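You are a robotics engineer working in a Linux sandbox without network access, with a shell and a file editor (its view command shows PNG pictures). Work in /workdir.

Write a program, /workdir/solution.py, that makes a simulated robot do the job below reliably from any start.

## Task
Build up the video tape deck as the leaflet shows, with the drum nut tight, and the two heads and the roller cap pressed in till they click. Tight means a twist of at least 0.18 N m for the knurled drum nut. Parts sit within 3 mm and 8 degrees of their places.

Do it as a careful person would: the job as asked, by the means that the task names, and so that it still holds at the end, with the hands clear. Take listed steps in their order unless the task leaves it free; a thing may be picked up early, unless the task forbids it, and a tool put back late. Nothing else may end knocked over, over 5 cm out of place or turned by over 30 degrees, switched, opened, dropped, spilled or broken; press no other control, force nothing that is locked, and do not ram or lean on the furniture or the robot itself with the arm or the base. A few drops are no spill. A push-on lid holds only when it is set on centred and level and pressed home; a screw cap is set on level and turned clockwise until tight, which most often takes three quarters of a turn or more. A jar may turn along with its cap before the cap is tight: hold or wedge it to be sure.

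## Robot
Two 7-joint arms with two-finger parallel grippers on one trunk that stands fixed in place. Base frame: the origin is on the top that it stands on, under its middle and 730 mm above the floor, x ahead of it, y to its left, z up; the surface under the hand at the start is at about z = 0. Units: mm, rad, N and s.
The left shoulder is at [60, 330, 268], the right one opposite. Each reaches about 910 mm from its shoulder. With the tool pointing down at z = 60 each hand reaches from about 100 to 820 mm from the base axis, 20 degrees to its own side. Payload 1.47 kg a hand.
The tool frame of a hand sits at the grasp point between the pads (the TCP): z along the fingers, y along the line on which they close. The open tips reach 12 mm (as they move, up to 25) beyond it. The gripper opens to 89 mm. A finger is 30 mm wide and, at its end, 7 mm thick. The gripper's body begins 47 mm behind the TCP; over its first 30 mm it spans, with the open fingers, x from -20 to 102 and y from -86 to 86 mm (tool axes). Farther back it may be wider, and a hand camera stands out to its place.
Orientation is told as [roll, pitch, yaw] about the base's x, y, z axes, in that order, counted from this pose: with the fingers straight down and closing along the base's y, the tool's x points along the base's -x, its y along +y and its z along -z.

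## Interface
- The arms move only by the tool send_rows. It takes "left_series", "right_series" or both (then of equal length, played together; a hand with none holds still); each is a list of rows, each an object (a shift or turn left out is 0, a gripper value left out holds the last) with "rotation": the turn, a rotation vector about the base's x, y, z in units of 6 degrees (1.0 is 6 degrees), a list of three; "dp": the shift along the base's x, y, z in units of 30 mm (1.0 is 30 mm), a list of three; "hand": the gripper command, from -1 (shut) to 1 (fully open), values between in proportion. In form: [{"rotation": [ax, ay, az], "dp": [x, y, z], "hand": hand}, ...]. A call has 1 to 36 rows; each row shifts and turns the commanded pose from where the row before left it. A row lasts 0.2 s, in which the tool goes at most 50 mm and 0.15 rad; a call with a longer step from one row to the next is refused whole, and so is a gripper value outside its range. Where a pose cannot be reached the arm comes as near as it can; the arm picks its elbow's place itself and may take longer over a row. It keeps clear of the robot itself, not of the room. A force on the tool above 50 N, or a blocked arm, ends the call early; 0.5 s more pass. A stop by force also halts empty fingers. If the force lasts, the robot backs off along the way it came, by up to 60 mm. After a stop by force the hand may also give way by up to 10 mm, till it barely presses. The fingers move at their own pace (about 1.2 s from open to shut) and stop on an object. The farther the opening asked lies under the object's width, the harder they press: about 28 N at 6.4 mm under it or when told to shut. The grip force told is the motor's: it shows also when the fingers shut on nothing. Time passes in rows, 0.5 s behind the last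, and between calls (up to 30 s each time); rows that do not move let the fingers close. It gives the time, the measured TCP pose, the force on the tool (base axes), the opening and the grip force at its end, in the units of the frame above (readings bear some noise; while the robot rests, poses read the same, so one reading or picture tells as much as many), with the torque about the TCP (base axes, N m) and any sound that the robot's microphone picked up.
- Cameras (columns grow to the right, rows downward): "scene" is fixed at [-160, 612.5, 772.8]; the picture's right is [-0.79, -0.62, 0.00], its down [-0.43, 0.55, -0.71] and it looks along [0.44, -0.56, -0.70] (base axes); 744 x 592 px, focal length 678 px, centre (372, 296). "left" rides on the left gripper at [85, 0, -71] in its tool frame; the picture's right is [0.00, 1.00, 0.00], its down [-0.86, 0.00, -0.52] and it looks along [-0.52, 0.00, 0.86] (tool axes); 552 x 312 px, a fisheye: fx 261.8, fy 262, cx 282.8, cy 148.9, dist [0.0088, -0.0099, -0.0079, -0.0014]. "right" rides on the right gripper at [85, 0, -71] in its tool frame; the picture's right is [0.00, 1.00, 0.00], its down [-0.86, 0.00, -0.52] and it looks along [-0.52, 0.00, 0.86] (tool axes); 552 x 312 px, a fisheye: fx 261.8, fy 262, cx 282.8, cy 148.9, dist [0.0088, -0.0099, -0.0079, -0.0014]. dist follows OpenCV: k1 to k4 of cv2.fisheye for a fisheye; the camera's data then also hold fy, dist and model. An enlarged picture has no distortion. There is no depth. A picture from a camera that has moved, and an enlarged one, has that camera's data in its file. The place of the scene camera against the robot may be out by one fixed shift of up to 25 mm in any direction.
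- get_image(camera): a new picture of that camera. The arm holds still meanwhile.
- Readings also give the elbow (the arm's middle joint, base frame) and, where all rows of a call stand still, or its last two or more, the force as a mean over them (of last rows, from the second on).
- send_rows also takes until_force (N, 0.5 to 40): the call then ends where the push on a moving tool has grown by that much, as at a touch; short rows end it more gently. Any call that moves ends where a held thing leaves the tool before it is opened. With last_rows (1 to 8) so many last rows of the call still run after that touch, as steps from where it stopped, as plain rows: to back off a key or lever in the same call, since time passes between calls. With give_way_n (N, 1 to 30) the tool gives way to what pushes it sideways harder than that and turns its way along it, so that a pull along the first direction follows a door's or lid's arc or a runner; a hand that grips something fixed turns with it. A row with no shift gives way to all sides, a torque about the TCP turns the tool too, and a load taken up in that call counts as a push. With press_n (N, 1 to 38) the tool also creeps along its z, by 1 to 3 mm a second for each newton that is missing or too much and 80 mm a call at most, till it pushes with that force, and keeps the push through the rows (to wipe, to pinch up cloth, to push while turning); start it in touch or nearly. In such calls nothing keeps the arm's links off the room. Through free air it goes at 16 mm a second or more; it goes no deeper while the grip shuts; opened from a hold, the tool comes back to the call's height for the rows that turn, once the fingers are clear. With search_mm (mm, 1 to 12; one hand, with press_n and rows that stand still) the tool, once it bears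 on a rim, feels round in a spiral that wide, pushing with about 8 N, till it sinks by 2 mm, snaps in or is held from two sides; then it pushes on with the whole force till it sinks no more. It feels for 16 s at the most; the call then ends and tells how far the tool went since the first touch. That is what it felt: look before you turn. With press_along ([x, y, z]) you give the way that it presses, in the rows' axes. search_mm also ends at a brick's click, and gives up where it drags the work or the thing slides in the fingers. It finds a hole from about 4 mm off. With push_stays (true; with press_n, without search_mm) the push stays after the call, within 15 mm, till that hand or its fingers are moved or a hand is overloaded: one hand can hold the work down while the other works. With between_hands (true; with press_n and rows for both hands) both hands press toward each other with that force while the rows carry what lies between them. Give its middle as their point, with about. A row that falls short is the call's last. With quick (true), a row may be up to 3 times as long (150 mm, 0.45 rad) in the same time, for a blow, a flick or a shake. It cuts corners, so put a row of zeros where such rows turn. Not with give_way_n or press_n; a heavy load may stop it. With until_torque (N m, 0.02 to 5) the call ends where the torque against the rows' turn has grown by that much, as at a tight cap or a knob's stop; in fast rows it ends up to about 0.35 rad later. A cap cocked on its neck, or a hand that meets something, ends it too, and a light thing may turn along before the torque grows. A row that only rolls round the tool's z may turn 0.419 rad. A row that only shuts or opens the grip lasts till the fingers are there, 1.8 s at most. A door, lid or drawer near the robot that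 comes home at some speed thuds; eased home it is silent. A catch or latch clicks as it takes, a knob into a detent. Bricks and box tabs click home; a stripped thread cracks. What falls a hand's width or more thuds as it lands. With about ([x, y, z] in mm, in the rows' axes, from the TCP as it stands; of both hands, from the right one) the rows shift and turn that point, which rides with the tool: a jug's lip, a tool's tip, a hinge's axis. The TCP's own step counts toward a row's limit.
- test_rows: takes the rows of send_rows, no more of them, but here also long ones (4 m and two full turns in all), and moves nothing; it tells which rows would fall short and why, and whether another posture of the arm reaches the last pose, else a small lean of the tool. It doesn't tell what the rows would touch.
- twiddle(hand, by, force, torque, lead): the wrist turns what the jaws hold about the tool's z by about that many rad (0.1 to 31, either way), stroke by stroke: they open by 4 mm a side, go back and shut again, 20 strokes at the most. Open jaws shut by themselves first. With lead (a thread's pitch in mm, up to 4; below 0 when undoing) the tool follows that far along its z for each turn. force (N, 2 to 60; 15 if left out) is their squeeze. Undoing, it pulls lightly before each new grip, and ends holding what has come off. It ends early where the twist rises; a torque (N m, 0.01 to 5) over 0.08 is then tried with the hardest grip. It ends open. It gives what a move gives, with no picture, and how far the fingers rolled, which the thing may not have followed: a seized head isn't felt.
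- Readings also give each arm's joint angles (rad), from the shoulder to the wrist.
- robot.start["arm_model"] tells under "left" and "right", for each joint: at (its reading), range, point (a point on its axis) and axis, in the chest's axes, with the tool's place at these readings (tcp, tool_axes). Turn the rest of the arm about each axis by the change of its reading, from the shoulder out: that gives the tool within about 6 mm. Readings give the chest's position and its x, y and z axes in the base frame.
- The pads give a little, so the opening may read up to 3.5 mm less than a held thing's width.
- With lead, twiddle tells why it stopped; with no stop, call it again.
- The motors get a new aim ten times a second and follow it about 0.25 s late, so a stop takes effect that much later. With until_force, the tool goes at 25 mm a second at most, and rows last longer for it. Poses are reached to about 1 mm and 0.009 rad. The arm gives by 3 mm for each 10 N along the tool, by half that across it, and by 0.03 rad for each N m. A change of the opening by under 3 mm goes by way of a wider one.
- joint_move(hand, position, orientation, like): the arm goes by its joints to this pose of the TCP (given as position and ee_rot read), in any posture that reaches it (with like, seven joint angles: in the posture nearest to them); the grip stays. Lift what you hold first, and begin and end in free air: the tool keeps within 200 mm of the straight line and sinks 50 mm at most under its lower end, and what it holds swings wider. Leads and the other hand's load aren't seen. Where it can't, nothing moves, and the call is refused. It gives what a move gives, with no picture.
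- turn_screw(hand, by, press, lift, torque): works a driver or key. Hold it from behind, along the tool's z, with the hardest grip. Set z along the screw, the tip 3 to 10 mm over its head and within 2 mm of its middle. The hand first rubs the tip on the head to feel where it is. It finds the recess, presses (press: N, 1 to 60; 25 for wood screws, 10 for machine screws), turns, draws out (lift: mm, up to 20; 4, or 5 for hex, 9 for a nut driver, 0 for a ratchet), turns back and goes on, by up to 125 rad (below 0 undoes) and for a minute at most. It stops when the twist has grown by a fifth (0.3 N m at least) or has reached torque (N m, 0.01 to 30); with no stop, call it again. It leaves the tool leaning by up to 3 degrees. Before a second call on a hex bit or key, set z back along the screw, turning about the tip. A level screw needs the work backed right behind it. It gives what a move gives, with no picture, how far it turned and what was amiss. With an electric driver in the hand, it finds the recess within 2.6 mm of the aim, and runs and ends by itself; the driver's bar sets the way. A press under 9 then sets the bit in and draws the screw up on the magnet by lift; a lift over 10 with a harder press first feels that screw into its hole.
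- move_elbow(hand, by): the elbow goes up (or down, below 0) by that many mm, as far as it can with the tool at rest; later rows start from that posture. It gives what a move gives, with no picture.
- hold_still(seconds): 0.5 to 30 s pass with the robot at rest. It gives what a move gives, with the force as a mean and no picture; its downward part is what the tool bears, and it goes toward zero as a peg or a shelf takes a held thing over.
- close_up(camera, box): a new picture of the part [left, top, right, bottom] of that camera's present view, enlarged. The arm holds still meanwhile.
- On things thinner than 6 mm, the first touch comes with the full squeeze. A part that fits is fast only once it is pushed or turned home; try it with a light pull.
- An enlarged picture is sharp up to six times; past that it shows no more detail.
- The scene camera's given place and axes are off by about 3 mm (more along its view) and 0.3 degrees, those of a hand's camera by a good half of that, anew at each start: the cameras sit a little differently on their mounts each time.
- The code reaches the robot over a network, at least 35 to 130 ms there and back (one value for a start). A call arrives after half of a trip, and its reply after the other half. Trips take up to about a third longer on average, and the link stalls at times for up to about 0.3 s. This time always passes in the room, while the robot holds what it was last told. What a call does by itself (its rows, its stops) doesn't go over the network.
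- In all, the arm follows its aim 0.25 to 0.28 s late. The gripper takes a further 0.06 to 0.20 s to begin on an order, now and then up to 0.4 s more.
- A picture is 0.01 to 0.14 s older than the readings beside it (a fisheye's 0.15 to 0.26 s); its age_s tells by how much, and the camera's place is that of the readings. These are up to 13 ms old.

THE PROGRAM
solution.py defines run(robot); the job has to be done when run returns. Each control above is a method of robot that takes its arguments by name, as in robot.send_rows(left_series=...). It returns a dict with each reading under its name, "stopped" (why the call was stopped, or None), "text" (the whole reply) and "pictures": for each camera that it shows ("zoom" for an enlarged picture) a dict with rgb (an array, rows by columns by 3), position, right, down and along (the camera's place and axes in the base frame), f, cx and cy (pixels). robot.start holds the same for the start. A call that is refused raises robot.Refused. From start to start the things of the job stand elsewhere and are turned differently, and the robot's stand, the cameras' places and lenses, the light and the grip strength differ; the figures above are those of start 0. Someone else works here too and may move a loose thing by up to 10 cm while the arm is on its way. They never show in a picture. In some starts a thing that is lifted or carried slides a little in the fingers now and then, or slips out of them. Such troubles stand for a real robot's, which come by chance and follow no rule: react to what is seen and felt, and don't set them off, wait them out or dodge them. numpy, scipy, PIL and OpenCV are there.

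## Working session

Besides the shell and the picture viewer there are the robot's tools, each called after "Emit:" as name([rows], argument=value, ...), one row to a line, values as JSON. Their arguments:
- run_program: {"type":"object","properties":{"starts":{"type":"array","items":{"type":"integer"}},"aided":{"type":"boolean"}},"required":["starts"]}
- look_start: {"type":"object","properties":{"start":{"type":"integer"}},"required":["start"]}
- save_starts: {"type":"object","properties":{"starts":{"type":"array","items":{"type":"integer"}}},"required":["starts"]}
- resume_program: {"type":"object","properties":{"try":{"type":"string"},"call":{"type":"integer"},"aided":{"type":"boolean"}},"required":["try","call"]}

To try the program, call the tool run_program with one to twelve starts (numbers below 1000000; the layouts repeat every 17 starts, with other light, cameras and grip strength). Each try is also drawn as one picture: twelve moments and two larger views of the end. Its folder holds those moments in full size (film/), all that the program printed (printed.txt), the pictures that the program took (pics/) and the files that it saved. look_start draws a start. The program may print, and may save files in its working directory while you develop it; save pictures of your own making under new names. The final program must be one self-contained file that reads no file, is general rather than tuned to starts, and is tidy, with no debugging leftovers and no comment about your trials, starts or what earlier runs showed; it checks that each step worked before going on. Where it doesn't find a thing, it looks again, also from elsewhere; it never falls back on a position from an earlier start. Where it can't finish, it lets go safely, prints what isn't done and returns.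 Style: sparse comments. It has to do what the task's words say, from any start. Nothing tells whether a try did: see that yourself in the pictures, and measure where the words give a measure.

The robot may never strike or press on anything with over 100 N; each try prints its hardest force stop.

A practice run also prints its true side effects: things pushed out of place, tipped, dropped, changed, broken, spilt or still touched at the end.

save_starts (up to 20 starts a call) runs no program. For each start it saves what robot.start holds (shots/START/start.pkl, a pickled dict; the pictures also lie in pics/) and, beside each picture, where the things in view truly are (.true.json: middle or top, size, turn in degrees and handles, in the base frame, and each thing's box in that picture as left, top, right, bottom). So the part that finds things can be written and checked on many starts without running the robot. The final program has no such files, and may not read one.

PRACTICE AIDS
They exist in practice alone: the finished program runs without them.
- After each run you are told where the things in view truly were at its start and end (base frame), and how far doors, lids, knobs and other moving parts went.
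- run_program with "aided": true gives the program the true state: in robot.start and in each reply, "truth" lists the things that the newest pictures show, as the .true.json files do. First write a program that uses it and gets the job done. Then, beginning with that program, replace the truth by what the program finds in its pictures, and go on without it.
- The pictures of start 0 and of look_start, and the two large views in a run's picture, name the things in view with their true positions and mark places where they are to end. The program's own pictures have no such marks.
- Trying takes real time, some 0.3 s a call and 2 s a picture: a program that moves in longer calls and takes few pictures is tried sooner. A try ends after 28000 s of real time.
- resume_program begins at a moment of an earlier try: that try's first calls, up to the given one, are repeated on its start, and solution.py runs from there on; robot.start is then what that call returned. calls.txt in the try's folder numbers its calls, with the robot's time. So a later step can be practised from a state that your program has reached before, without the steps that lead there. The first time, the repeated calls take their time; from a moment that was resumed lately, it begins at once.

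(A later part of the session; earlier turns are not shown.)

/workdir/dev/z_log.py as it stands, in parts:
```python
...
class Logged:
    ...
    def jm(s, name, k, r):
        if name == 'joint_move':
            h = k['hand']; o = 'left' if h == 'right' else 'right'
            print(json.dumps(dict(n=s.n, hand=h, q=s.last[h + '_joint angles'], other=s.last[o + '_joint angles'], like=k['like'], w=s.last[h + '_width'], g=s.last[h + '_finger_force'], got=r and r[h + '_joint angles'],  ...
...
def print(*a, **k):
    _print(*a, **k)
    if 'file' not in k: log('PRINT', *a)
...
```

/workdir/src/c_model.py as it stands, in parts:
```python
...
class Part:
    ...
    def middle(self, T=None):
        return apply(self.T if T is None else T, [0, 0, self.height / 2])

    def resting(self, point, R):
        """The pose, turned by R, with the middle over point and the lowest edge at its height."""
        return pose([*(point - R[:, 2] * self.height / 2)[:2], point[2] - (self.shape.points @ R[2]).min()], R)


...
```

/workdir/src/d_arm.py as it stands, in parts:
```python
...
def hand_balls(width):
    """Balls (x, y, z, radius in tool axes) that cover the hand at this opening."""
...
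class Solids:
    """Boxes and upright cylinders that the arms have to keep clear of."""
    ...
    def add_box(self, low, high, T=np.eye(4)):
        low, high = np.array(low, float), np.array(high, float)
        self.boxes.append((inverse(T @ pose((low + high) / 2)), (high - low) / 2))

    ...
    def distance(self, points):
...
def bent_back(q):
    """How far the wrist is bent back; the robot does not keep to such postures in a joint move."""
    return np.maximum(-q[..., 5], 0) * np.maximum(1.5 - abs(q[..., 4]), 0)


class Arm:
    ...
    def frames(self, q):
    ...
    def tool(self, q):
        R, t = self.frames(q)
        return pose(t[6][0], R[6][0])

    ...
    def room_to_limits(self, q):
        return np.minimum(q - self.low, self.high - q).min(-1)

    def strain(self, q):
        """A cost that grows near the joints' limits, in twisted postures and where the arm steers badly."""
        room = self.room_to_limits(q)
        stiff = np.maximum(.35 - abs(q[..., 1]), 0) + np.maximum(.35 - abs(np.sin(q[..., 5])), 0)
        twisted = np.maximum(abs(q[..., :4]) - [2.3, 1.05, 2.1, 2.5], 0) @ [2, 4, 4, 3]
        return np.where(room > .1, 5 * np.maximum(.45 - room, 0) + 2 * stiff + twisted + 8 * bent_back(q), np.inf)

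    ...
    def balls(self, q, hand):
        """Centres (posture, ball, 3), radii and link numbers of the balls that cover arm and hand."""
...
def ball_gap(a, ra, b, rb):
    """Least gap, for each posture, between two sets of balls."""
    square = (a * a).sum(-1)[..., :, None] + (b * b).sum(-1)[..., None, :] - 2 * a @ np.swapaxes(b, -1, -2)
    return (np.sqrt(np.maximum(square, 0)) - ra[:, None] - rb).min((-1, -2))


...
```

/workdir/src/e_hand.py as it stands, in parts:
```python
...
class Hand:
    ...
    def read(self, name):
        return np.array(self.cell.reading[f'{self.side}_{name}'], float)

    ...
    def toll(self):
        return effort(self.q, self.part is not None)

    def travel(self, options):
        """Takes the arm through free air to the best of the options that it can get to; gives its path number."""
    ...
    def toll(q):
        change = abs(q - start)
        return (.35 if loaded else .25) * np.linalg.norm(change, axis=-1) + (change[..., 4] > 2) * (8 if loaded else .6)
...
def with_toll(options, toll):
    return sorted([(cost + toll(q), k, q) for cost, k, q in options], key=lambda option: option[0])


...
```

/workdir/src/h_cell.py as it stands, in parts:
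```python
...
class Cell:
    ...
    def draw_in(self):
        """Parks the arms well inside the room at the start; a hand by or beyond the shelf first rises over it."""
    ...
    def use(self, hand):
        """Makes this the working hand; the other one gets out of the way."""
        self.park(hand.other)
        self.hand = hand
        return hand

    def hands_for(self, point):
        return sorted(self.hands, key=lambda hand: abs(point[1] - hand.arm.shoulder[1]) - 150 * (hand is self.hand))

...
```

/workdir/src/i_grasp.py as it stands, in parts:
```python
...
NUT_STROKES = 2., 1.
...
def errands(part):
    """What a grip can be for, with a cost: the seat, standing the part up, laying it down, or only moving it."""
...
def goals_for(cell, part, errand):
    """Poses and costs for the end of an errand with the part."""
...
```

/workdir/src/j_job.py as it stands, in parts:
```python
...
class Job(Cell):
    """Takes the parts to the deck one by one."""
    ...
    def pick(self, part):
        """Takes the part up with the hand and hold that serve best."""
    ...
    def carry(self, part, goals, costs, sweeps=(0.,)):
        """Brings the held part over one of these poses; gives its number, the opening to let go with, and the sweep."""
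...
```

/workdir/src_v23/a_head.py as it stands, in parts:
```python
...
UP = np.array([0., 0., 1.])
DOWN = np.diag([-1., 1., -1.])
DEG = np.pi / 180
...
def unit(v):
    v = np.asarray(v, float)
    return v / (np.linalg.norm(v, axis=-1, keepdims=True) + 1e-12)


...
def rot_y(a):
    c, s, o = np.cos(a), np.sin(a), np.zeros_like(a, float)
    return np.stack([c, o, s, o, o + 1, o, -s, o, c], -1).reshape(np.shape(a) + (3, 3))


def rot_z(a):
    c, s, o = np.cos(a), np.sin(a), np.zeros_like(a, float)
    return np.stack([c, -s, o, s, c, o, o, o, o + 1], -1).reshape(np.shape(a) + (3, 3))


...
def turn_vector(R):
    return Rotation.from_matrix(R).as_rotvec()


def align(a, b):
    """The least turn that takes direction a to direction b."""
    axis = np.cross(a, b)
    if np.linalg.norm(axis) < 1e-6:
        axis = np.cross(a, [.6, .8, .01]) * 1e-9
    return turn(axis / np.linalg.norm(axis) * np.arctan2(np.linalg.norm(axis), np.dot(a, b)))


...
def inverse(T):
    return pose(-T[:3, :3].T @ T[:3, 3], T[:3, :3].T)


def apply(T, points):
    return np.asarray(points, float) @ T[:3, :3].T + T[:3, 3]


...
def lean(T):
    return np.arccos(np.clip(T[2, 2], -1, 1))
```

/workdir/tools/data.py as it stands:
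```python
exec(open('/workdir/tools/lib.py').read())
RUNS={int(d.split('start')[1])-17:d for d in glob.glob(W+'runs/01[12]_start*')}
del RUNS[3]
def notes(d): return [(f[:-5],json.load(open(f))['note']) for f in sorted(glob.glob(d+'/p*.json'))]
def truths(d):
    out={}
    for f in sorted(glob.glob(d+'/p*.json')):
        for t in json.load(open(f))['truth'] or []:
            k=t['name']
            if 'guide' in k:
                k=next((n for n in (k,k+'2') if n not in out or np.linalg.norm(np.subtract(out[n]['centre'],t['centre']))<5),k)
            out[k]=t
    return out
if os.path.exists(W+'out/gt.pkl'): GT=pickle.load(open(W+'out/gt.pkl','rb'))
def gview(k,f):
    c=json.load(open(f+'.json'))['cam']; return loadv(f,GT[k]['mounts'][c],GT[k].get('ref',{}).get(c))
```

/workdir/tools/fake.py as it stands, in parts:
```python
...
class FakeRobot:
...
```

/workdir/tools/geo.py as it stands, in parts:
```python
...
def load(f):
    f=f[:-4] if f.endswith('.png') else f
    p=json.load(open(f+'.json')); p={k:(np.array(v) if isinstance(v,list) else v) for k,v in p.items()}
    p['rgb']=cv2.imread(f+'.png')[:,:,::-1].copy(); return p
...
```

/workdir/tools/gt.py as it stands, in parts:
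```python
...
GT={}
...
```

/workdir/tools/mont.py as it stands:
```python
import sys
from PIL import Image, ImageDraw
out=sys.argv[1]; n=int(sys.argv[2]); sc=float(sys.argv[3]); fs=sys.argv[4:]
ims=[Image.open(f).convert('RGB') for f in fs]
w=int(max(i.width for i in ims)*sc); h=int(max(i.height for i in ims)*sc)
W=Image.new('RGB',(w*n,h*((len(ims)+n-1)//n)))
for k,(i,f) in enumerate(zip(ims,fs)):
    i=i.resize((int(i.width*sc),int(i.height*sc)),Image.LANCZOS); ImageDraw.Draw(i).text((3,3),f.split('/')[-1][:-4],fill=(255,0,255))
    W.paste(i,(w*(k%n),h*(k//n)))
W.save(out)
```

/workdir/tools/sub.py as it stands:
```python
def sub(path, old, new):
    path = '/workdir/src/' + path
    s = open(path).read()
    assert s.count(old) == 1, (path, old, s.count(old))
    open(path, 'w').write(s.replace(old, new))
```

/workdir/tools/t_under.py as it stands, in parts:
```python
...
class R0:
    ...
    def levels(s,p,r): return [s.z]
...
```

```bash
cd /workdir && cat tools/lib.py | head -40; cat > tools/t_mast.py <<'EOF'
exec(open('/workdir/tools/lib.py').read())
rows=[]
for f in sorted(glob.glob(W+'runs/*/jm.txt')):
    if int(f.split('/')[-2][:3])<16: continue
    for l in open(f):
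        try: d=json.loads(l)
        except: continue
        d['run']=f.split('/')[-2]; rows.append(d)
mast=Solids(); mast.add_box((-300,-40,0),(25,40,1200))
out=[]
for d in rows:
    A=ARMS[d['hand']]; B=ARMS['left' if d['hand']=='right' else 'right']
    q=np.linspace(d['q'],d['like'],15); c,r,link=A.balls(q,hand_balls(d['w']))
    m=(link>0)&(link<6)
    g=(mast.distance(c[:,m])-r[m]); 
    oc,orr,_=B.balls(np.array(d['other']),hand_balls(60))
    go=ball_gap(c[:,link>0],r[link>0],oc[0],orr)
    dev=abs(np.array(d['got'])-d['like']).max() if d['got'] else -1
    i,j=np.unravel_index(g.argmin(),g.shape)
    out.append((g.min(),g[0].min(),g[-1].min(),go.min(),dev,d['g'],d['run'],d['n'],c[i,m][j].round(),link[m][j],d['hand'][0]))
pickle.dump(out,open(W+'out/mast.pkl','wb'))
a=np.array([o[:6] for o in out])
for lo,hi in zip([-50,20,30,35,40,45,50,55,60,70,80,100],[20,30,35,40,45,50,55,60,70,80,100,1000]):
    s=(a[:,0]>=lo)&(a[:,0]<hi); print('mast',lo,hi,s.sum(),'dev>.5',(a[s,4]>.5).sum(),'refused empty',((a[s,4]<0)&(a[s,5]<5)).sum())
for lo,hi in zip([-50,20,40,60,80,100],[20,40,60,80,100,1000]):
    s=(a[:,3]>=lo)&(a[:,3]<hi); print('other',lo,hi,s.sum(),'dev>.5',(a[s,4]>.5).sum(),'refused empty',((a[s,4]<0)&(a[s,5]<5)).sum())
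for o in out:
    if o[4]>.5: print(np.round(o[:6],1),*o[6:])
EOF
python3 tools/t_mast.py
```

```text
import sys,json,glob,os,time
W='/workdir/'
for _f in sorted(glob.glob(W+'src/[a-h]_*.py')): exec(compile(open(_f).read(),_f,'exec'))
np.set_printoptions(precision=2,suppress=True,linewidth=200)
import pickle
START=pickle.load(open(W+'shots/0/start.pkl','rb')); ARMS={s:Arm(s,START) for s in ('left','right')}
def loadv(f,mount=np.eye(4),mat=None):
    f=f[:-4] if f.endswith('.png') else f[:-5] if f.endswith('.json') else f
    p=json.load(open(f+'.json')); p['rgb']=cv2.imread(f+'.png')[:,:,::-1].copy()
    arms=(np.zeros((0,3)),np.zeros(0))
    if 'q' in p:
        B=[ARMS[s].balls(p['q'][s],hand_balls(89)) for s in ARMS]; K=[b[2]<(6 if s==p['cam'] else 7) for b,s in zip(B,ARMS)]
        arms=(np.vstack([b[0][0][k] for b,k in zip(B,K)]),np.concatenate([b[1][k] for b,k in zip(B,K)]))
    h=p['cam']; v=View(p,np.array(p['left' if h=='left' else 'right_']),p['lw' if h=='left' else 'rw'],mount,arms,mat); v.p=p; v.name=f; return v
def overlay(v,items,scale=1,crop=None):
    im=cv2.resize(v.rgb,None,fx=scale,fy=scale,interpolation=cv2.INTER_CUBIC)
    for sh,T in items:
        P,_=v.edges(sh,T)
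        for u in (v.project(apply(T,P))+.5)*scale-.5: cv2.circle(im,(int(u[0]*16),int(u[1]*16)),10,(255,0,255),-1,cv2.LINE_AA,4)
    if crop is not None:
        X,size=crop; u=(v.project(np.array(X))+.5)*scale; h=size/2/v.pixel_size(np.array(X))*scale
        im=cv2.getRectSubPix(im,(int(2*h),int(2*h)),tuple(map(float,u)))
    return im
def save(ims,n,f=W+'out/m.png',size=None,labels=None):
    if size: ims=[cv2.resize(i,(size,size*i.shape[0]//i.shape[1]),interpolation=cv2.INTER_AREA) for i in ims]
    h=max(i.shape[0] for i in ims); w=max(i.shape[1] for i in ims); M=np.zeros((h*((len(ims)+n-1)//n),w*n,3),np.uint8)
    for k,i in enumerate(ims):
        i=np.ascontiguousarray(i)
        if labels: cv2.putText(i,str(labels[k]),(2,11),0,.38,(255,255,0),1,cv2.LINE_AA)
        M[h*(k//n):h*(k//n)+i.shape[0],w*(k%n):w*(k%n)+i.shape[1]]=i
    cv2.imwrite(f,M[:,:,::-1])
mast -50 20 16 dev>.5 1 refused empty 0
mast 20 30 168 dev>.5 0 refused empty 0
mast 30 35 174 dev>.5 0 refused empty 0
mast 35 40 446 dev>.5 0 refused empty 0
mast 40 45 529 dev>.5 1 refused empty 0
mast 45 50 744 dev>.5 0 refused empty 0
mast 50 55 675 dev>.5 4 refused empty 1
mast 55 60 546 dev>.5 1 refused empty 0
mast 60 70 1094 dev>.5 1 refused empty 1
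mast 70 80 735 dev>.5 1 refused empty 1
mast 80 100 1420 dev>.5 0 refused empty 1
mast 100 1000 4598 dev>.5 10 refused empty 6
other -50 20 7 dev>.5 0 refused empty 0
other 20 40 63 dev>.5 0 refused empty 0
other 40 60 207 dev>.5 2 refused empty 0
other 60 80 351 dev>.5 0 refused empty 0
other 80 100 310 dev>.5 0 refused empty 1
other 100 1000 10207 dev>.5 17 refused empty 9
[150.  150.  150.  381.4   1.4   1. ] 016_start66 236 [ 17. 256. 268.] 1 l
[ 53.2 145.1  53.2 301.7   0.6   0.1] 016_start66 254 [ 70. 131. 602.] 3 l
[150.  150.  150.  379.4   0.9   0.1] 018_start66 548 [ 47. 246. 268.] 1 l
[150.  150.  150.   50.    1.1   0. ] 018_start68 798 [  73. -246.  268.] 1 r
[135.8 145.8 135.8 314.6   1.5   0. ] 018_start76 654 [ 171. -151.  479.] 2 r
[150.  150.  150.  251.6   0.8   0.8] 019_start99 209 [108. 260. 268.] 1 l
[ 52.8 150.   52.8 291.6   0.8   0.1] 020_start106 95 [ 74. 128. 503.] 3 l
[119.  119.  150.  291.    2.3  27.4] 020_start99 103 [ 68. 201. 537.] 2 l
[ 67.6  69.9  67.6 270.6   0.9   0. ] 022_start106 228 [103. 125. 481.] 2 l
[  8.1   8.1  63.  175.6   3.2   0.1] 022_start106 229 [ 77.  60. 419.] 3 l
[105.7 119.  105.7 259.1   3.    0. ] 023_start133 684 [ 159. -116.  451.] 2 r
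[150.  150.  150.  374.2   1.5   0. ] 023_start136 204 [ 64. 245. 268.] 1 l
[150.  150.  150.   54.2   1.    0.2] 023_start136 793 [  62. -245.  268.] 1 r
[ 42.8  42.8 150.  200.2   2.1  27.8] 030_start135 277 [109. -18. 224.] 5 r
[150.  150.  150.  304.2   2.   27.9] 030_start135 309 [  97. -254.  268.] 1 r
[ 54.3  54.3 137.6 290.6   1.8   0.1] 030_start210 86 [ 66. 134. 604.] 3 l
[ 53.4  53.4 137.5 289.8   2.1   0. ] 031_start210 121 [ 66. 133. 603.] 3 l
[ 76.7  85.6  76.7 349.3   0.8  17.9] 031_start229 877 [  62. -159.  512.] 2 r
[ 55.  135.5  55.  307.2   0.6   0. ] 031_start296 205 [ 84. 124. 499.] 3 l
```

```bash
cd /workdir && cat > tools/t_mast2.py <<'EOF'
exec(open('/workdir/tools/lib.py').read())
rows=[]
for f in sorted(glob.glob(W+'runs/*/jm.txt')):
    if int(f.split('/')[-2][:3])<16: continue
    for l in open(f):
        try: d=json.loads(l)
        except: continue
        d['run']=f.split('/')[-2]; rows.append(d)
ok=[d for d in rows if d['got']]
for name,ref in (('park',np.array([-1.75,-.92,.5,1.58,.55,2.33])),):
    L=[]
    for d in ok:
        e=abs(np.array(d['like'][:6])-ref).max(); s=abs(np.array(d['q'][:6])-ref).max()
        dev=abs(np.array(d['got'])-d['like']).max()
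        if e<.3: L.append(('to',d['hand'][0],np.round(d['like'],2).tolist(),round(dev,2),d['run'],d['n']))
        if s<.15: L.append(('from',d['hand'][0],np.round(d['q'],2).tolist()[:3],np.round(d['like'],2).tolist(),round(dev,2),d['run'],d['n']))
    T=[l for l in L if l[0]=='to']; F=[l for l in L if l[0]=='from']
    print(len(T),len(F))
    for l in sorted(T,key=lambda l:-l[3])[:14]: print(*l)
    for l in sorted(F,key=lambda l:-l[4])[:10]: print(*l)
    print('similar goals')
    g=np.array([-0.55,-0.66,0.115,2.15,1.19,1.10,0.45])
    for d in sorted(ok,key=lambda d:np.linalg.norm((np.array(d['like'])-g)[:6]))[:8]: print(d['hand'][0],np.array(d['q']),np.array(d['like']),'%.2f'%abs(np.array(d['got'])-d['like']).max())
A=ARMS['left']; T=A.tool(g); print(T, Rotation.from_matrix(T[:3,:3]@DOWN).as_euler('xyz'))
q=np.linspace([-1.703, -0.901, 0.503, 1.588, 0.536, 2.311, 2.154],g,9); print(A.frames(q)[1][6].round()); print(A.frames(q)[1][3].round())
EOF
python3 tools/t_mast2.py; python3 tools/mont.py out/m.png 2 0.8 runs/031_start210/film/03_217s.png runs/031_start210/film/04_359s.png
```

```text
83 32
to l [-1.91, -0.98, 0.48, 1.56, 0.61, 2.41, -0.37] 0.83 020_start106 95
to l [-1.72, -0.91, 0.5, 1.59, 0.54, 2.32, -0.22] 0.6 016_start66 254
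to l [-1.95, -1.0, 0.47, 1.56, 0.62, 2.43, -1.97] 0.6 031_start296 205
to l [-1.7, -0.9, 0.5, 1.59, 0.53, 2.31, -2.56] 0.15 020_start99 851
to l [-1.5, -0.82, 0.5, 1.61, 0.46, 2.23, -2.41] 0.14 018_start72 42
to l [-1.95, -1.0, 0.47, 1.56, 0.62, 2.43, -1.97] 0.13 016_start58 99
to l [-1.49, -0.82, 0.5, 1.61, 0.46, 2.23, -2.41] 0.13 018_start76 45
to l [-1.5, -0.82, 0.5, 1.61, 0.46, 2.23, -2.41] 0.13 030_start229 44
to r [-1.77, -0.93, 0.5, 1.58, 0.56, 2.34, -1.83] 0.12 018_start52 541
to r [-1.57, -0.85, 0.51, 1.6, 0.49, 2.26, -1.68] 0.12 023_start137 559
to l [-1.97, -1.01, 0.46, 1.55, 0.63, 2.44, 0.37] 0.08 020_start106 96
to l [-1.97, -1.01, 0.46, 1.55, 0.63, 2.44, 0.37] 0.08 031_start296 206
to l [-1.79, -0.94, 0.49, 1.58, 0.57, 2.35, 0.51] 0.07 016_start66 255
to r [-1.86, -0.96, 0.49, 1.57, 0.59, 2.39, 1.24] 0.06 019_start90 628
from l [-1.7, -0.9, 0.5] [-0.55, -0.66, 0.12, 2.15, 1.19, 1.1, 0.45] 2.07 031_start210 121
from l [-1.7, -0.9, 0.51] [-0.55, -0.66, 0.12, 2.15, 1.19, 1.1, 0.45] 1.75 030_start210 86
from l [-1.7, -0.9, 0.5] [-1.09, -0.23, 0.91, 1.87, 0.3, 1.81, -0.05] 0.07 030_start210 225
from l [-1.7, -0.9, 0.5] [-1.39, -0.66, 0.55, 1.61, 0.46, 2.2, 1.08] 0.06 016_start60 120
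from l [-1.7, -0.9, 0.5] [-1.32, -0.87, 0.59, 1.97, 0.54, 2.02, 1.06] 0.06 019_start94 120
from r [-1.64, -0.87, 0.51] [-0.81, -0.32, 0.45, 1.87, 0.33, 1.56, -0.34] 0.05 018_start52 543
from l [-1.82, -0.94, 0.49] [-1.78, -1.0, 1.57, 2.18, 1.62, 1.34, 1.34] 0.04 016_start58 101
from l [-1.9, -0.98, 0.48] [-1.41, -0.76, 0.78, 1.79, 0.45, 2.05, 1.49] 0.04 031_start296 208
from r [-1.7, -0.9, 0.5] [-0.58, -0.67, 0.66, 2.82, 0.3, 1.52, -0.28] 0.03 016_start56 899
from l [-1.7, -0.9, 0.5] [-0.7, -0.59, -0.04, 1.69, -0.18, 1.68, 2.08] 0.02 018_start54 527
similar goals
l [-1.7  -0.9   0.5   1.59  0.54  2.31  2.15] [-0.55 -0.66  0.12  2.15  1.19  1.1   0.45] 2.07
l [-1.7  -0.9   0.51  1.59  0.53  2.31  2.15] [-0.55 -0.66  0.12  2.15  1.19  1.1   0.45] 1.75
l [-1.89 -0.97  0.48  1.56  0.6   2.4   0.43] [-0.45 -0.48  0.3   2.26  1.25  1.01  1.44] 0.01
r [-1.31 -0.75  0.48  1.62  0.39  2.18  2.43] [-0.68 -0.47  0.34  1.96  1.09  1.06  2.11] 0.04
r [-1.08 -0.68  0.43  1.64  0.31  2.12  2.56] [-0.65 -0.4   0.36  2.09  1.27  0.82  2.05] 0.03
l [ 0.45 -0.58 -0.26  1.65 -0.15  2.06  2.52] [-0.23 -0.57  0.27  2.26  1.28  0.72  2.24] 0.02
l [ 0.56 -0.6  -0.3   1.65 -0.19  2.06  1.78] [-0.18 -0.58  0.24  2.26  1.26  0.73  1.86] 0.01
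r [-1.31 -0.74  0.48  1.62  0.39  2.17  2.43] [-0.85 -0.69  0.36  2.09  1.05  1.48  2.64] 0.04
[[  0.49   0.38   0.78 488.88]
 [  0.86  -0.05  -0.51 325.69]
 [ -0.15   0.92  -0.35 568.22]
 [  0.     0.     0.     1.  ]] [ 1.21 -0.15 -2.09]
[[300. 350. 520.]
 [325. 354. 526.]
 [351. 353. 536.]
 [378. 348. 547.]
 [403. 341. 559.]
 [426. 335. 569.]
 [447. 331. 576.]
 [468. 328. 576.]
 [489. 326. 568.]]
[[112. 134. 486.]
 [ 81. 136. 493.]
 [ 52. 143. 499.]
 [ 25. 154. 506.]
 [  1. 169. 511.]
 [-19. 187. 517.]
 [-35. 208. 522.]
 [-47. 230. 527.]
 [-55. 252. 531.]]
```

View /workdir/out/m.png

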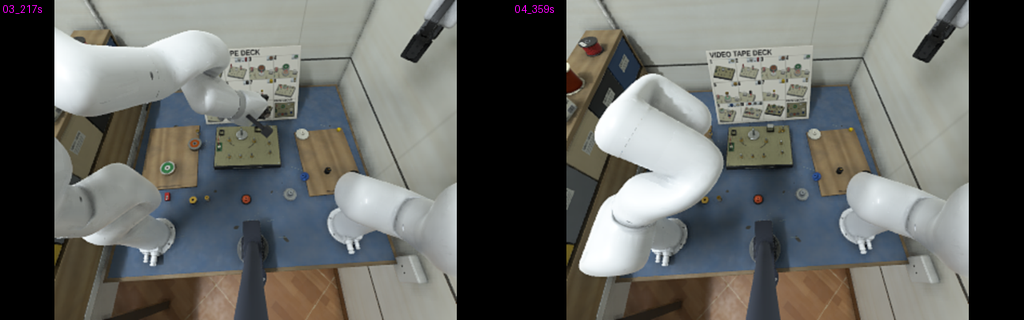

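```bash
cd /workdir && cat > tools/t_mast3.py <<'EOF'
exec(open('/workdir/tools/lib.py').read())
rows=[]
for f in sorted(glob.glob(W+'runs/*/jm.txt')):
    if int(f.split('/')[-2][:3])<16: continue
    for l in open(f):
        try: d=json.loads(l)
        except: continue
        d['run']=f.split('/')[-2]; rows.append(d)
rows=[d for d in rows if d['got']]
P=np.array([(x,0,z) for x in (0,60) for z in (500,600,700,800)],float)
D=[];dev=[]
for d in rows:
    A=ARMS[d['hand']]
    q=np.linspace(d['q'],d['like'],10); c,r,link=A.balls(q,hand_balls(d['w'])); m=(link>0)&(link<6)
    D.append((np.linalg.norm(c[:,m][:,:,None]-P,axis=-1)-r[m][:,None]).min((0,1)))
    dev.append(abs(np.array(d['got'])-d['like']).max())
D=np.array(D);dev=np.array(dev)
for key in [('016_start66',254),('020_start106',95),('031_start296',205),('031_start210',121)]:
    i=[k for k,d in enumerate(rows) if (d['run'],d['n'])==key][0]
    print(key,D[i].round(),(D<D[i]).sum(0), 'q',np.array(rows[i]['q']),'like',np.array(rows[i]['like']))
    A=ARMS[rows[i]['hand']]; q=np.linspace(rows[i]['q'],rows[i]['like'],17); R,t=A.frames(q); tcp=t[6]
    print('  sync dev',np.linalg.norm(tcp-np.linspace(tcp[0],tcp[-1],17),axis=1).max().round(),'tilt',(np.arccos(-R[6][:,2,2])/DEG).round()[::2], 'turn',np.linalg.norm(turn_vector(R[6][0]@R[6][-1].T)).round(2),'elbow',t[3][[0,-1]].round())
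EOF
python3 tools/t_mast3.py; grep -h "head pan" -r runs/031_start210/calls.txt | head -3; python3 -c "
import pickle;s=pickle.load(open('/workdir/shots/0/start.pkl','rb'));print([k for k in s]); print(s['text'][-900:])"
```

```text
('016_start66', 254) [105. 100. 130. 199.  93.  83. 116. 190.] [2700  504   53  115 4338  923  385  110] q [-1.17 -0.44  0.46  1.82  0.51  1.6  -0.12] like [-1.72 -0.91  0.5   1.59  0.54  2.32 -0.22]
  sync dev 32.0 tilt [19. 18. 16. 14. 11.  9.  6.  3.  0.] turn 0.4 elbow [[ 49. 244. 553.]
 [115. 134. 485.]]
('020_start106', 95) [100. 109. 137. 204.  80.  74. 119. 192.] [2043  772  221  293 2996  638  461  244] q [-0.71 -0.26  0.55  2.09  1.5   0.86 -0.24] like [-1.91 -0.98  0.48  1.56  0.61  2.41 -0.37]
  sync dev 82.0 tilt [70. 68. 62. 54. 44. 33. 22. 10.  0.] turn 1.22 elbow [[ 55. 289. 563.]
 [155. 132. 470.]]
('031_start296', 205) [102. 110. 140. 204.  78.  76. 118. 192.] [2292  791  501  286 2809  701  452  248] q [-0.98 -0.41  0.81  1.73  0.97  1.75 -1.79] like [-1.95 -1.    0.47  1.56  0.62  2.43 -1.97]
  sync dev 67.0 tilt [39. 33. 28. 23. 18. 13.  8.  4.  0.] turn 1.14 elbow [[ 46. 241. 552.]
 [164. 134. 466.]]
('031_start210', 121) [101. 100. 129. 197.  86.  85. 116. 190.] [2151  510   36   38 3607  970  398  108] q [-1.7  -0.9   0.5   1.59  0.54  2.31  2.15] like [-0.55 -0.66  0.12  2.15  1.19  1.1   0.45]
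  sync dev 21.0 tilt [ 0.  9. 19. 29. 38. 48. 56. 63. 69.] turn 2.21 elbow [[112. 134. 486.]
 [-54. 253. 532.]]
['stopped', 'text', 'time', 'left_position', 'left_ee_rot', 'left_force', 'left_ft_torque', 'left_width', 'left_finger_force', 'left_joint angles', 'left_elbow', 'right_position', 'right_ee_rot', 'right_force', 'right_ft_torque', 'right_width', 'right_finger_force', 'right_joint angles', 'right_elbow', 'chest position', 'chest axes', 'pictures', 'arm_model']
time: 0.0
left_position: [377.7, 267.2, 360.7]
left_ee_rot: [0.0, -0.002, 0.0]
left_force: [-0.3, 0.1, -0.2]
left_ft_torque: [-0.03, -0.01, -0.03]
left_width: 88.7
left_finger_force: 0.1
left_joint angles: [1.445, -0.871, -0.742, 2.1, -0.553, 1.733, -2.328]
left_elbow: [70.0, 534.1, 489.4]
right_position: [456.0, -79.8, 252.2]
right_ee_rot: [0.0, 0.0, 0.0]
right_force: [0.1, 0.6, 0.4]
right_ft_torque: [0.0, -0.02, 0.03]
right_width: 88.8
right_finger_force: 0.1
right_joint angles: [0.464, -0.019, 0.098, 1.993, 0.002, 1.168, -2.58]
right_elbow: [100.4, -305.2, 562.3]
chest position: [0.0, -0.1, 268.0]
chest axes: [[1.0, -0.0004, 0.0], [0.0004, 1.0, 0.0], [0.0, 0.0, 1.0]]
```

```bash
cd /workdir && cp -r src src_v24 && python3 - <<'EOF'
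exec(open('tools/sub.py').read())
sub('d_arm.py', '''        """A cost that grows near the joints' limits, in twisted postures and where the arm steers badly."""
        room = self.room_to_limits(q)
''','''        """A cost that grows near the joints' limits or the mast, in twisted postures and where the arm steers badly."""
        room, inward = self.room_to_limits(q), np.maximum(np.sin(q[..., 0]) * np.sin(q[..., 1]) - .6, 0)
''')
sub('d_arm.py', "+ twisted + 8 * bent_back(q), np.inf)", "+ twisted + 8 * (inward + bent_back(q)), np.inf)")
EOF
cat tools/t_under.py | head -30; cat tools/t_park.py; sed -n 1,200p src/g_find.py
```

```text
exec(open('/workdir/tools/lib.py').read())
def mat_of(d,cam):
    vs=[loadv(f) for f in sorted(glob.glob(d+'/p00*.json'))+sorted(glob.glob(d+'/p01[0-2].json')) if json.load(open(f))['cam']==cam and 'survey' in (json.load(open(f))['note'] or '')][:4]
    return mat_colour(vs)
class R0:
    def __init__(s,z): s.z=z
    def levels(s,p,r): return [s.z]
P={p.name:p for p in parts_in_order()}
cases=[('023_start134',(102,103),'clutch wheel',(245,-151,12),0),('023_start134',(105,106),'clutch wheel',(245,-151,12),0),('030_start210',(72,73),'small gear',(375,-260,21),9),('030_start229',(74,75),'clutch wheel',(318,-275,21),9),('030_start210',(62,63),'erase head',(350,286,24),9)]
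ims=[]
for d,ks,name,at,z in cases:
    d=W+'runs/'+d; cam=json.load(open(d+'/p%03d.json'%ks[0]))['cam']; m=mat_of(d,cam)
    vs=[loadv(d+'/p%03d.json'%k,mat=m) for k in ks]; part=P[name]; part.handled=True
    for n,det in ((1,0),(1,1),(2,1),(2,2)):
        t0=time.time(); T,sh,ed=pin_down(part,vs[:n],np.array(at)+[4.,-3,0],12 if n==1 else 6,R0(z),det)
        print(name,n,det,part.middle(T),'lean %.0f share %.2f edges %.2f  %.1fs'%(lean(T)/DEG,sh,ed,time.time()-t0))
    ims+= [overlay(v,[(part.shape,T)],1,(part.middle(T),60)) for v in vs]
save(ims,5,size=250)
exec(open('/workdir/tools/fake.py').read())
np.set_printoptions(precision=0, suppress=True, linewidth=200)
for k in map(int,sys.argv[1:]):
    c=Job(FakeRobot(k)); s=c.robot.start; y=c.hands[0].tool[1,3]; narrow=c.room
    try: c.draw_in()
    except Trouble as e: print(k,'TROUBLE',e); continue
    post=[round(float(h.space(c.room.solids(SAFE_HEIGHT),h.balls()).clearance(h.q))) for h in c.hands]
    S=Solids(); S.add_box((230,465,0),(700,620,376)); gaps=[]
    for side,a,b in c.robot.trail:
        if side=='left':
            cs,r,link=c.hands[0].arm.balls(np.linspace(a,b,20),hand_balls(89)); g=(S.distance(cs)-r).min(1); gaps+=[round(g[0]),round(g.min())]
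    print(k,round(y),post,c.room is narrow,gaps,'BAD'*int(min(gaps[1::2])<min(25,gaps[0]-3) or min(post)<5),flush=True)
# ---------------------------------------------------------------- finding the parts

def resting_turns(part, detail):
    """Ways in which a part may be turned as it rests: roughly (0), finely (1), or with the rare ones too (2)."""
    def ring(tilt, count, spin=0., span=2 * np.pi):
        return [rot_z(a) @ rot_y(tilt * DEG) @ rot_z(spin) for a in np.arange(count) * span / count]

    if part.round:
        turns = [np.eye(3)] + (ring(14, 8) + ring(28, 14) + ring(43, 18) if detail else ring(25, 7) + ring(45, 7))
        if part.two_ended:
            return turns + ring(90, 12, span=np.pi) + (ring(68, 20) if detail else [])
        if detail == 2:
            turns += [R for tilt in range(60, 170, 15) for R in ring(tilt, int(22 * np.sin(tilt * DEG)))]
        if part.keel:
            turns += ring(part.keel / DEG, 18 if detail else 7)
        return turns + ring(90, 12) + ring(180, 1)
    turns = ring(0, 12, span=np.pi)
    for spin in (0, np.pi / 2):
        turns += ring(90, 24, spin) if detail else ring(90, 8, spin, np.pi)
        turns += [R for tilt in (22, 45, 68, 112, 150) for R in ring(tilt, 20, spin)] if detail == 2 else []
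    return turns + ring(180, 12, span=np.pi) if detail else turns


def likely(part, T):
    """Parts seldom rest upside down, flat ones seldom on their rims, and none where the fingers found nothing."""
    usual = part.two_ended or lean(T) < (100 if part.height > 1.8 * part.radius else 55) * DEG
    misses = sum(M[:3, 2] @ T[:3, 2] > .9 and np.linalg.norm(part.middle(M) - part.middle(T)) < 20 for M in part.misread)
    return (1. if usual else .8 if not part.handled else .92 if part.round else .97) * .85 ** misses


def evidence(part, T, view, shifts=np.zeros((1, 3))):
    """What the picture's colours and edges say for the part at T, moved by each shift, and the most they could say."""
    shape, middle = part.shape, part.middle(T)
    eye, centre = apply(inverse(T), view.eye), view.project(middle)
    moves = view.project(middle + shifts) - centre
    step = part.bulk / 10
    pixels = centre + np.mgrid[-11:12, -11:12].reshape(2, -1).T * step / view.pixel_size(middle)
    reach, piece = shape.cast(eye, view.rays(pixels) @ T[:3, :3])
    colours = np.where(np.isfinite(reach), shape.colours[piece], '')
    score, most = np.zeros(len(shifts)), 0.
    for colour in set(colours) & set(COLOURS):
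        at = pixels[colours == colour, None]
        score += .3 * step ** 2 * sample(view.odds(colour), at + moves).sum(0)
        most += .3 * step ** 2 * (.7 * sample(view.clear(), at) + .3).sum()
    points, tangents = shape.edges(eye)
    at = view.project(apply(T, points))
    along = view.project(apply(T, points + tangents)) - at
    length = np.linalg.norm(along, axis=1) * view.pixel_size(middle) * shape.gap
    x, y = unit(along).T
    grain = sample(view.grain(), at[:, None] + moves)
    score += (length * (y * y - x * x)) @ grain[..., 0] - (length * 2 * x * y) @ grain[..., 1]
    return score, most + length @ (.7 * sample(view.clear(), at[:, None])[:, 0] + .3)


def guesses(part, views, near, reach, room, detail):
    """(score, share of the best possible, pose) for each way that the part may rest near a point, best first."""
    steps = np.arange(-reach, reach + .1, 1.2)
    shifts = np.stack(np.meshgrid(steps, steps, [0.]), -1).reshape(-1, 3)
    found = []
    for R in resting_turns(part, detail):
        for z in room.levels(near, reach + part.radius):
            T = part.resting(np.r_[near[:2], z], R)
            score, most = (sum(column) for column in zip(*[evidence(part, T, view, shifts) for view in views]))
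            best = score.max() * likely(part, T)
            found.append((best, best / most, shifted(T, shifts[score.argmax()])))
    return sorted(found, key=lambda guess: -guess[0])


def spots(part, views, free, count=8):
    """Points on the table where the part's colours gather in a blob."""
    colours = set(part.shape.colours) & set(COLOURS)
    sigma, amount = part.radius / CELL * .6, 0
    for view in views:
        paint = free * plan([view], lambda v: np.max([v.likeness(c) for c in colours], 0) * (1 - v.ground()), part.height * .7 + 4)
        near, wide = (cv2.GaussianBlur(paint, (0, 0), s) for s in (sigma, 3 * sigma))
        reach = int(3.2 * sigma) + 1
        around = np.max([np.roll(near, np.round(step[:2]).astype(int), (0, 1)) for step in circle(reach, 10)], 0)
        amount = np.maximum(amount, near - wide / 2 - around / 2)
    peaks = np.argwhere((amount == ndimage.maximum_filter(amount, 2 * int(2 * sigma) + 5)) & (amount > .03) & free)
    return [np.array([PLAN_X[i, j], PLAN_Y[i, j], part.height / 2])
            for i, j in sorted(peaks, key=lambda peak: -amount[tuple(peak)])[:count]]


def stands_free(part, T, view, room):
    """How much of what shows round the part is table, board or deck, as it is for a real one."""
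    ring = view.project(part.middle(T) + circle(part.bulk + 8, 24))[None]
    bare = sample(view.ground(), ring)
    if PLATE in room.levels(part.middle(T), part.bulk + 8):
        bare = np.maximum(bare, sample(view.likeness('plate'), ring))
    shown = sample(view.clear(), ring)
    return (bare * shown + .25 * (1 - shown)).mean()


def sightings(part, views, room, free):
    """(worth, share, pose) of whatever looks like the part in the views."""
    found = []
    for point in part.not_at[-4:]:
        free = free & ~near_on_plan(point, 12)
    for point in spots(part, views, free):
        clearness = [sample(view.clear(), view.project(point + circle(part.radius, 8))[None]).mean()
                     + .5 * unit(view.eye - point)[2] for view in views]
        view = views[np.argmax(clearness)]
        score, share, T = guesses(part, [view], point, 9, room, 0)[0]
        if share > .2:
            share *= min(stands_free(part, T, view, room) / .7, 1) ** 2
            found.append((score * share, share, T))
    return found


def share_out(parts, views, room, free):
    """Gives each part the pose of a sighting of its own, or None, so that together they explain the views best."""
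    places, doubtful = [], parts
    for _ in range(2):
        seen = [(part, *sighting) for part in {p.name: p for p in doubtful}.values() for sighting in sightings(part, views, room, free)]
        for part, worth, share, T in sorted(seen, key=lambda sighting: -sighting[1]):
            place = next((p for p in places if np.linalg.norm((p[0] - part.middle(T))[:2]) < .6 * (p[1] + part.radius)), None)
            if place is None:
                place = part.middle(T), part.radius, {}
                places.append(place)
            if worth > place[2].get(part.name, (0,))[0]:
                place[2][part.name] = worth, share, T
        table = [[place[2].get(part.name, (0, 0, None)) for place in places] + [(0, 0, None)] * len(parts) for part in parts]
        _, chosen = linear_sum_assignment([[entry[0] for entry in row] for row in table], maximize=True)
        doubtful = []
        for part, row, k in zip(parts, table, chosen):
            _, share, part.T = row[k]
            if share < .5:
                doubtful.append(part)
            else:
                free = free & ~near_on_plan(part.middle(), part.radius + 4)


def near_on_plan(point, reach):
    return np.hypot(PLAN_X - point[0], PLAN_Y - point[1]) < reach


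def laid_flat(part, T, room):
    """The nearest pose in which the part lies flat on what is under it, and the angle between the two."""
    ends = np.vstack([np.eye(3), -np.eye(3)])
    up = unit(T[2, :3] * [1, 1, 0]) if part.round and abs(T[2, 2]) < .7 else ends[(ends @ T[2, :3]).argmax()]
    under = np.r_[part.middle(T)[:2], room.levels(part.middle(T), 0)[-1]]
    return part.resting(under, align(T[:3, :3] @ up, UP) @ T[:3, :3]), np.arccos(min(up @ T[2, :3], 1))


def pin_down(part, views, near, reach, room, detail):
    """The part's pose near a point, the share of the evidence for it, and the share of its edges seen."""
    found, ranked = [], [T for _, _, T in guesses(part, views, near, reach, room, detail)]
    for T in ranked[:6] + [T for T in ranked[6:] if abs(lean(T) - lean(ranked[0])) > 1][:2]:
        T = fit(part.shape, T, views, [3, 3, 1.5, .15, .15, .15], (2, 1.5, 1.1, .8, .6, .45, .3))
        flat, tilt = laid_flat(part, T, room)
        on_edge = len(room.levels(part.middle(T), part.radius * .9)) > 1
        poses = [(T, .8 if tilt < 6 * DEG or not on_edge else .93)]
        if tilt < 20 * DEG:
            poses.append((fit(part.shape, flat, views, [3, 3, .05, .001, .001, .1], (1.5, 1, .7, .5, .4, .3, .3)), 1))
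        for T, prior in poses:
            score, most = (sum(column) for column in zip(*[evidence(part, T, view) for view in views]))
            edges = support(part.shape, T, views)
            found.append((score[0] * likely(part, T) * prior * (edges + .3), T, score[0] / most, edges))
    return max(found, key=lambda f: f[0])[1:]
```

```bash
cd /workdir && cat > tools/t_chain.py <<'EOF'
exec(open('/workdir/tools/fake.py').read())
names=sys.argv[2].split(',')
for k in map(int,sys.argv[1].split(',')):
  for idx in map(int,names):
    for tilt in map(float,sys.argv[3].split(',')):
        c=Job(FakeRobot(k)); c.draw_in(); t0=time.time()
        c.room.__dict__.update(pickle.load(open(W+'out/surv%d.pkl'%k,'rb'))[0])
        for i,(p,g) in enumerate(zip(c.parts,GT[k]['parts'])): p.T=g['T']; p.fitted=i<idx
        p=c.parts[idx]; m=p.middle(); rng=np.random.default_rng(k+idx)
        p.T=p.resting(np.r_[m[:2],c.room.levels(m,0)[-1]],rot_z(rng.random()*6.3)@rot_y(tilt*DEG if tilt>0 else p.keel))
        c.find=lambda p: c.use(c.hands_for(p.middle())[0]) and []
        def take(p,views,reach,options):
            hand,hold=c.hand,reach.hold; errand=c.errands[0]
            c.s+=' %s %s%.0f p%.0f'%(hand.side[0],errand,with_toll(options,hand.toll())[0][0],hold.pitch/DEG)
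            i=hand.travel(options); p.T=reach.poses[i]; hand.part,hand.hold,hand.held=p,hold,inverse(hold.T); c.robot.r[hand.side+'_width']=hold.width
            c.s+='T'*(c.play<1); c.play=1.; goals,costs=goals_for(c,p,errand)
            i,_,sw=c.carry(p,goals,costs,NUT_STROKES if p.screws and errand=='seat' else (0.,)); p.T=T=goals[i]
            p.moves+=1; p.fitted=errand=='seat'
            if not p.fitted:
                m=p.middle(); z=c.room.levels(m,0)[-1]; L=lean(T)/DEG
                c.s+='->%.0f@%.0f,%.0f+%.0f'%(L,m[0],m[1],apply(T,p.shape.points)[:,2].min()-z)
                if errand!='move':
                    side=unit(T[:3,2]*[1,1,0]) if L>1 else np.array([1.,0,0])
                    p.T=p.resting(np.r_[m[:2],z],align(T[:3,2],UP if L<70 else side)@T[:3,:3])
                else: p.T=p.resting(np.r_[m[:2],z],T[:3,:3])
        c.take=take; c.s=''
        for rep in range(5):
            c.play=1.
            try: c.pick(p)
            except Trouble as e: c.s+='(%s)'%e; break
            finally: c.hand.part=None
            if p.fitted: break
        print(k,p.name,tilt,c.s,'OK' if p.fitted else 'FAIL','%.0fs'%(time.time()-t0),flush=True)
EOF
(python3 tools/t_chain.py 0,5 4,6 180,90 > out/c1.txt 2>&1 &) ; python3 tools/t_chain.py 7,16 4,6 180,90 > out/c2.txt 2>&1; sleep 20; cat out/c1.txt out/c2.txt
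```

```text
0 drum nut 180.0  r move2 p-22->180@370,280+0 l move3 p0->180@430,240+0 l move3 p0->180@430,320+0 l move2 p0->180@430,340+0 l move3 p0->180@430,340+0 FAIL 59s
0 drum nut 90.0  l move5 p-22->90@370,280+-0 l move2 p0->90@370,280+-0 l move2 p0->90@430,240+-0 l move1 p0->90@430,320+-0 l move2 p0->90@450,240+-0 FAIL 40s
0 roller cap 180.0  r move2 p-22->180@430,-360+0 r move1 p0->180@430,-360+0 r move1 p0->180@430,-360+0 r move1 p0->180@430,-360+0 r move1 p0->180@430,-360+0 FAIL 50s
0 roller cap 90.0  r move2 p-22->90@350,-340+0 r move2 p0->90@450,-380+0 r move1 p0->90@430,-360+0 r move1 p0->90@430,-360+0 r move1 p0->90@430,-360+0 FAIL 42s
5 drum nut 180.0  l move3 p0->180@310,220+0 l move3 p0->180@370,260+0 l move3 p0->180@430,300+0 l move2 p0->180@430,340+0 l move2 p0->180@430,340+0 FAIL 53s
5 drum nut 90.0  l move2 p0->90@310,220+-0 l move2 p0->90@310,220+-0 l move2 p0->90@370,260+-0 l move2 p0->90@370,260+-0 l move2 p0->90@370,260+-0 FAIL 74s
5 roller cap 180.0  r move2 p0->180@430,-200+0 r move2 p0->180@430,-200+0 r move2 p0->180@430,-200+0 r move2 p0->180@430,-200+0 r move2 p0->180@430,-200+0 FAIL 78s
5 roller cap 90.0  r move2 p0->90@430,-200+0 r move1 p0->90@430,-200+0 r move1 p0->90@430,-200+0 r move1 p0->90@430,-200+0 r move1 p0->90@430,-200+0 FAIL 48s
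7 drum nut 180.0  l move3 p0->180@410,200+0 l move2 p0->180@390,260+0 l move3 p0->180@390,260+0 l move2 p0->180@390,260+0 l move2 p0->180@390,260+0 FAIL 55s
7 drum nut 90.0  l move2 p0->90@390,-260+-0 r move2 p0->90@390,-260+-0 r move1 p0->90@390,-260+-0 r move1 p0->90@390,-260+-0 r move1 p0->90@390,-260+-0 FAIL 48s
7 roller cap 180.0  r move2 p-22->180@390,-280+0 r move2 p0->180@390,-280+0 r move2 p0->180@390,-280+0 r move2 p0->180@390,-280+0 r move2 p0->180@390,-280+0 FAIL 53s
7 roller cap 90.0  r move4 p-22->90@450,-320+0 r move1 p0->90@450,-320+0 r move1 p0->90@450,-320+0 r move1 p0->90@450,-320+0 r move1 p0->90@450,-320+0 FAIL 41s
16 drum nut 180.0 (there is no way to grip it) FAIL 33s
16 drum nut 90.0  l move1 p0->90@430,340+-0 l move1 p0->90@430,340+-0 l move1 p0->90@430,340+-0 l move1 p0->90@430,340+-0 l move1 p0->90@430,340+-0 FAIL 72s
16 roller cap 180.0  r move8 p44->180@310,-320+0 r move3 p0->180@370,-280+0 r move2 p0->180@430,-240+0 r move1 p0->180@430,-320+0 r move1 p0->180@430,-340+0 FAIL 93s
16 roller cap 90.0  r move7 p44->90@310,-320+0 r move2 p0->90@370,-280+0 r move2 p0->90@430,-240+0 r move1 p0->90@430,-320+0 r move1 p0->90@430,-220+0 FAIL 57s
```

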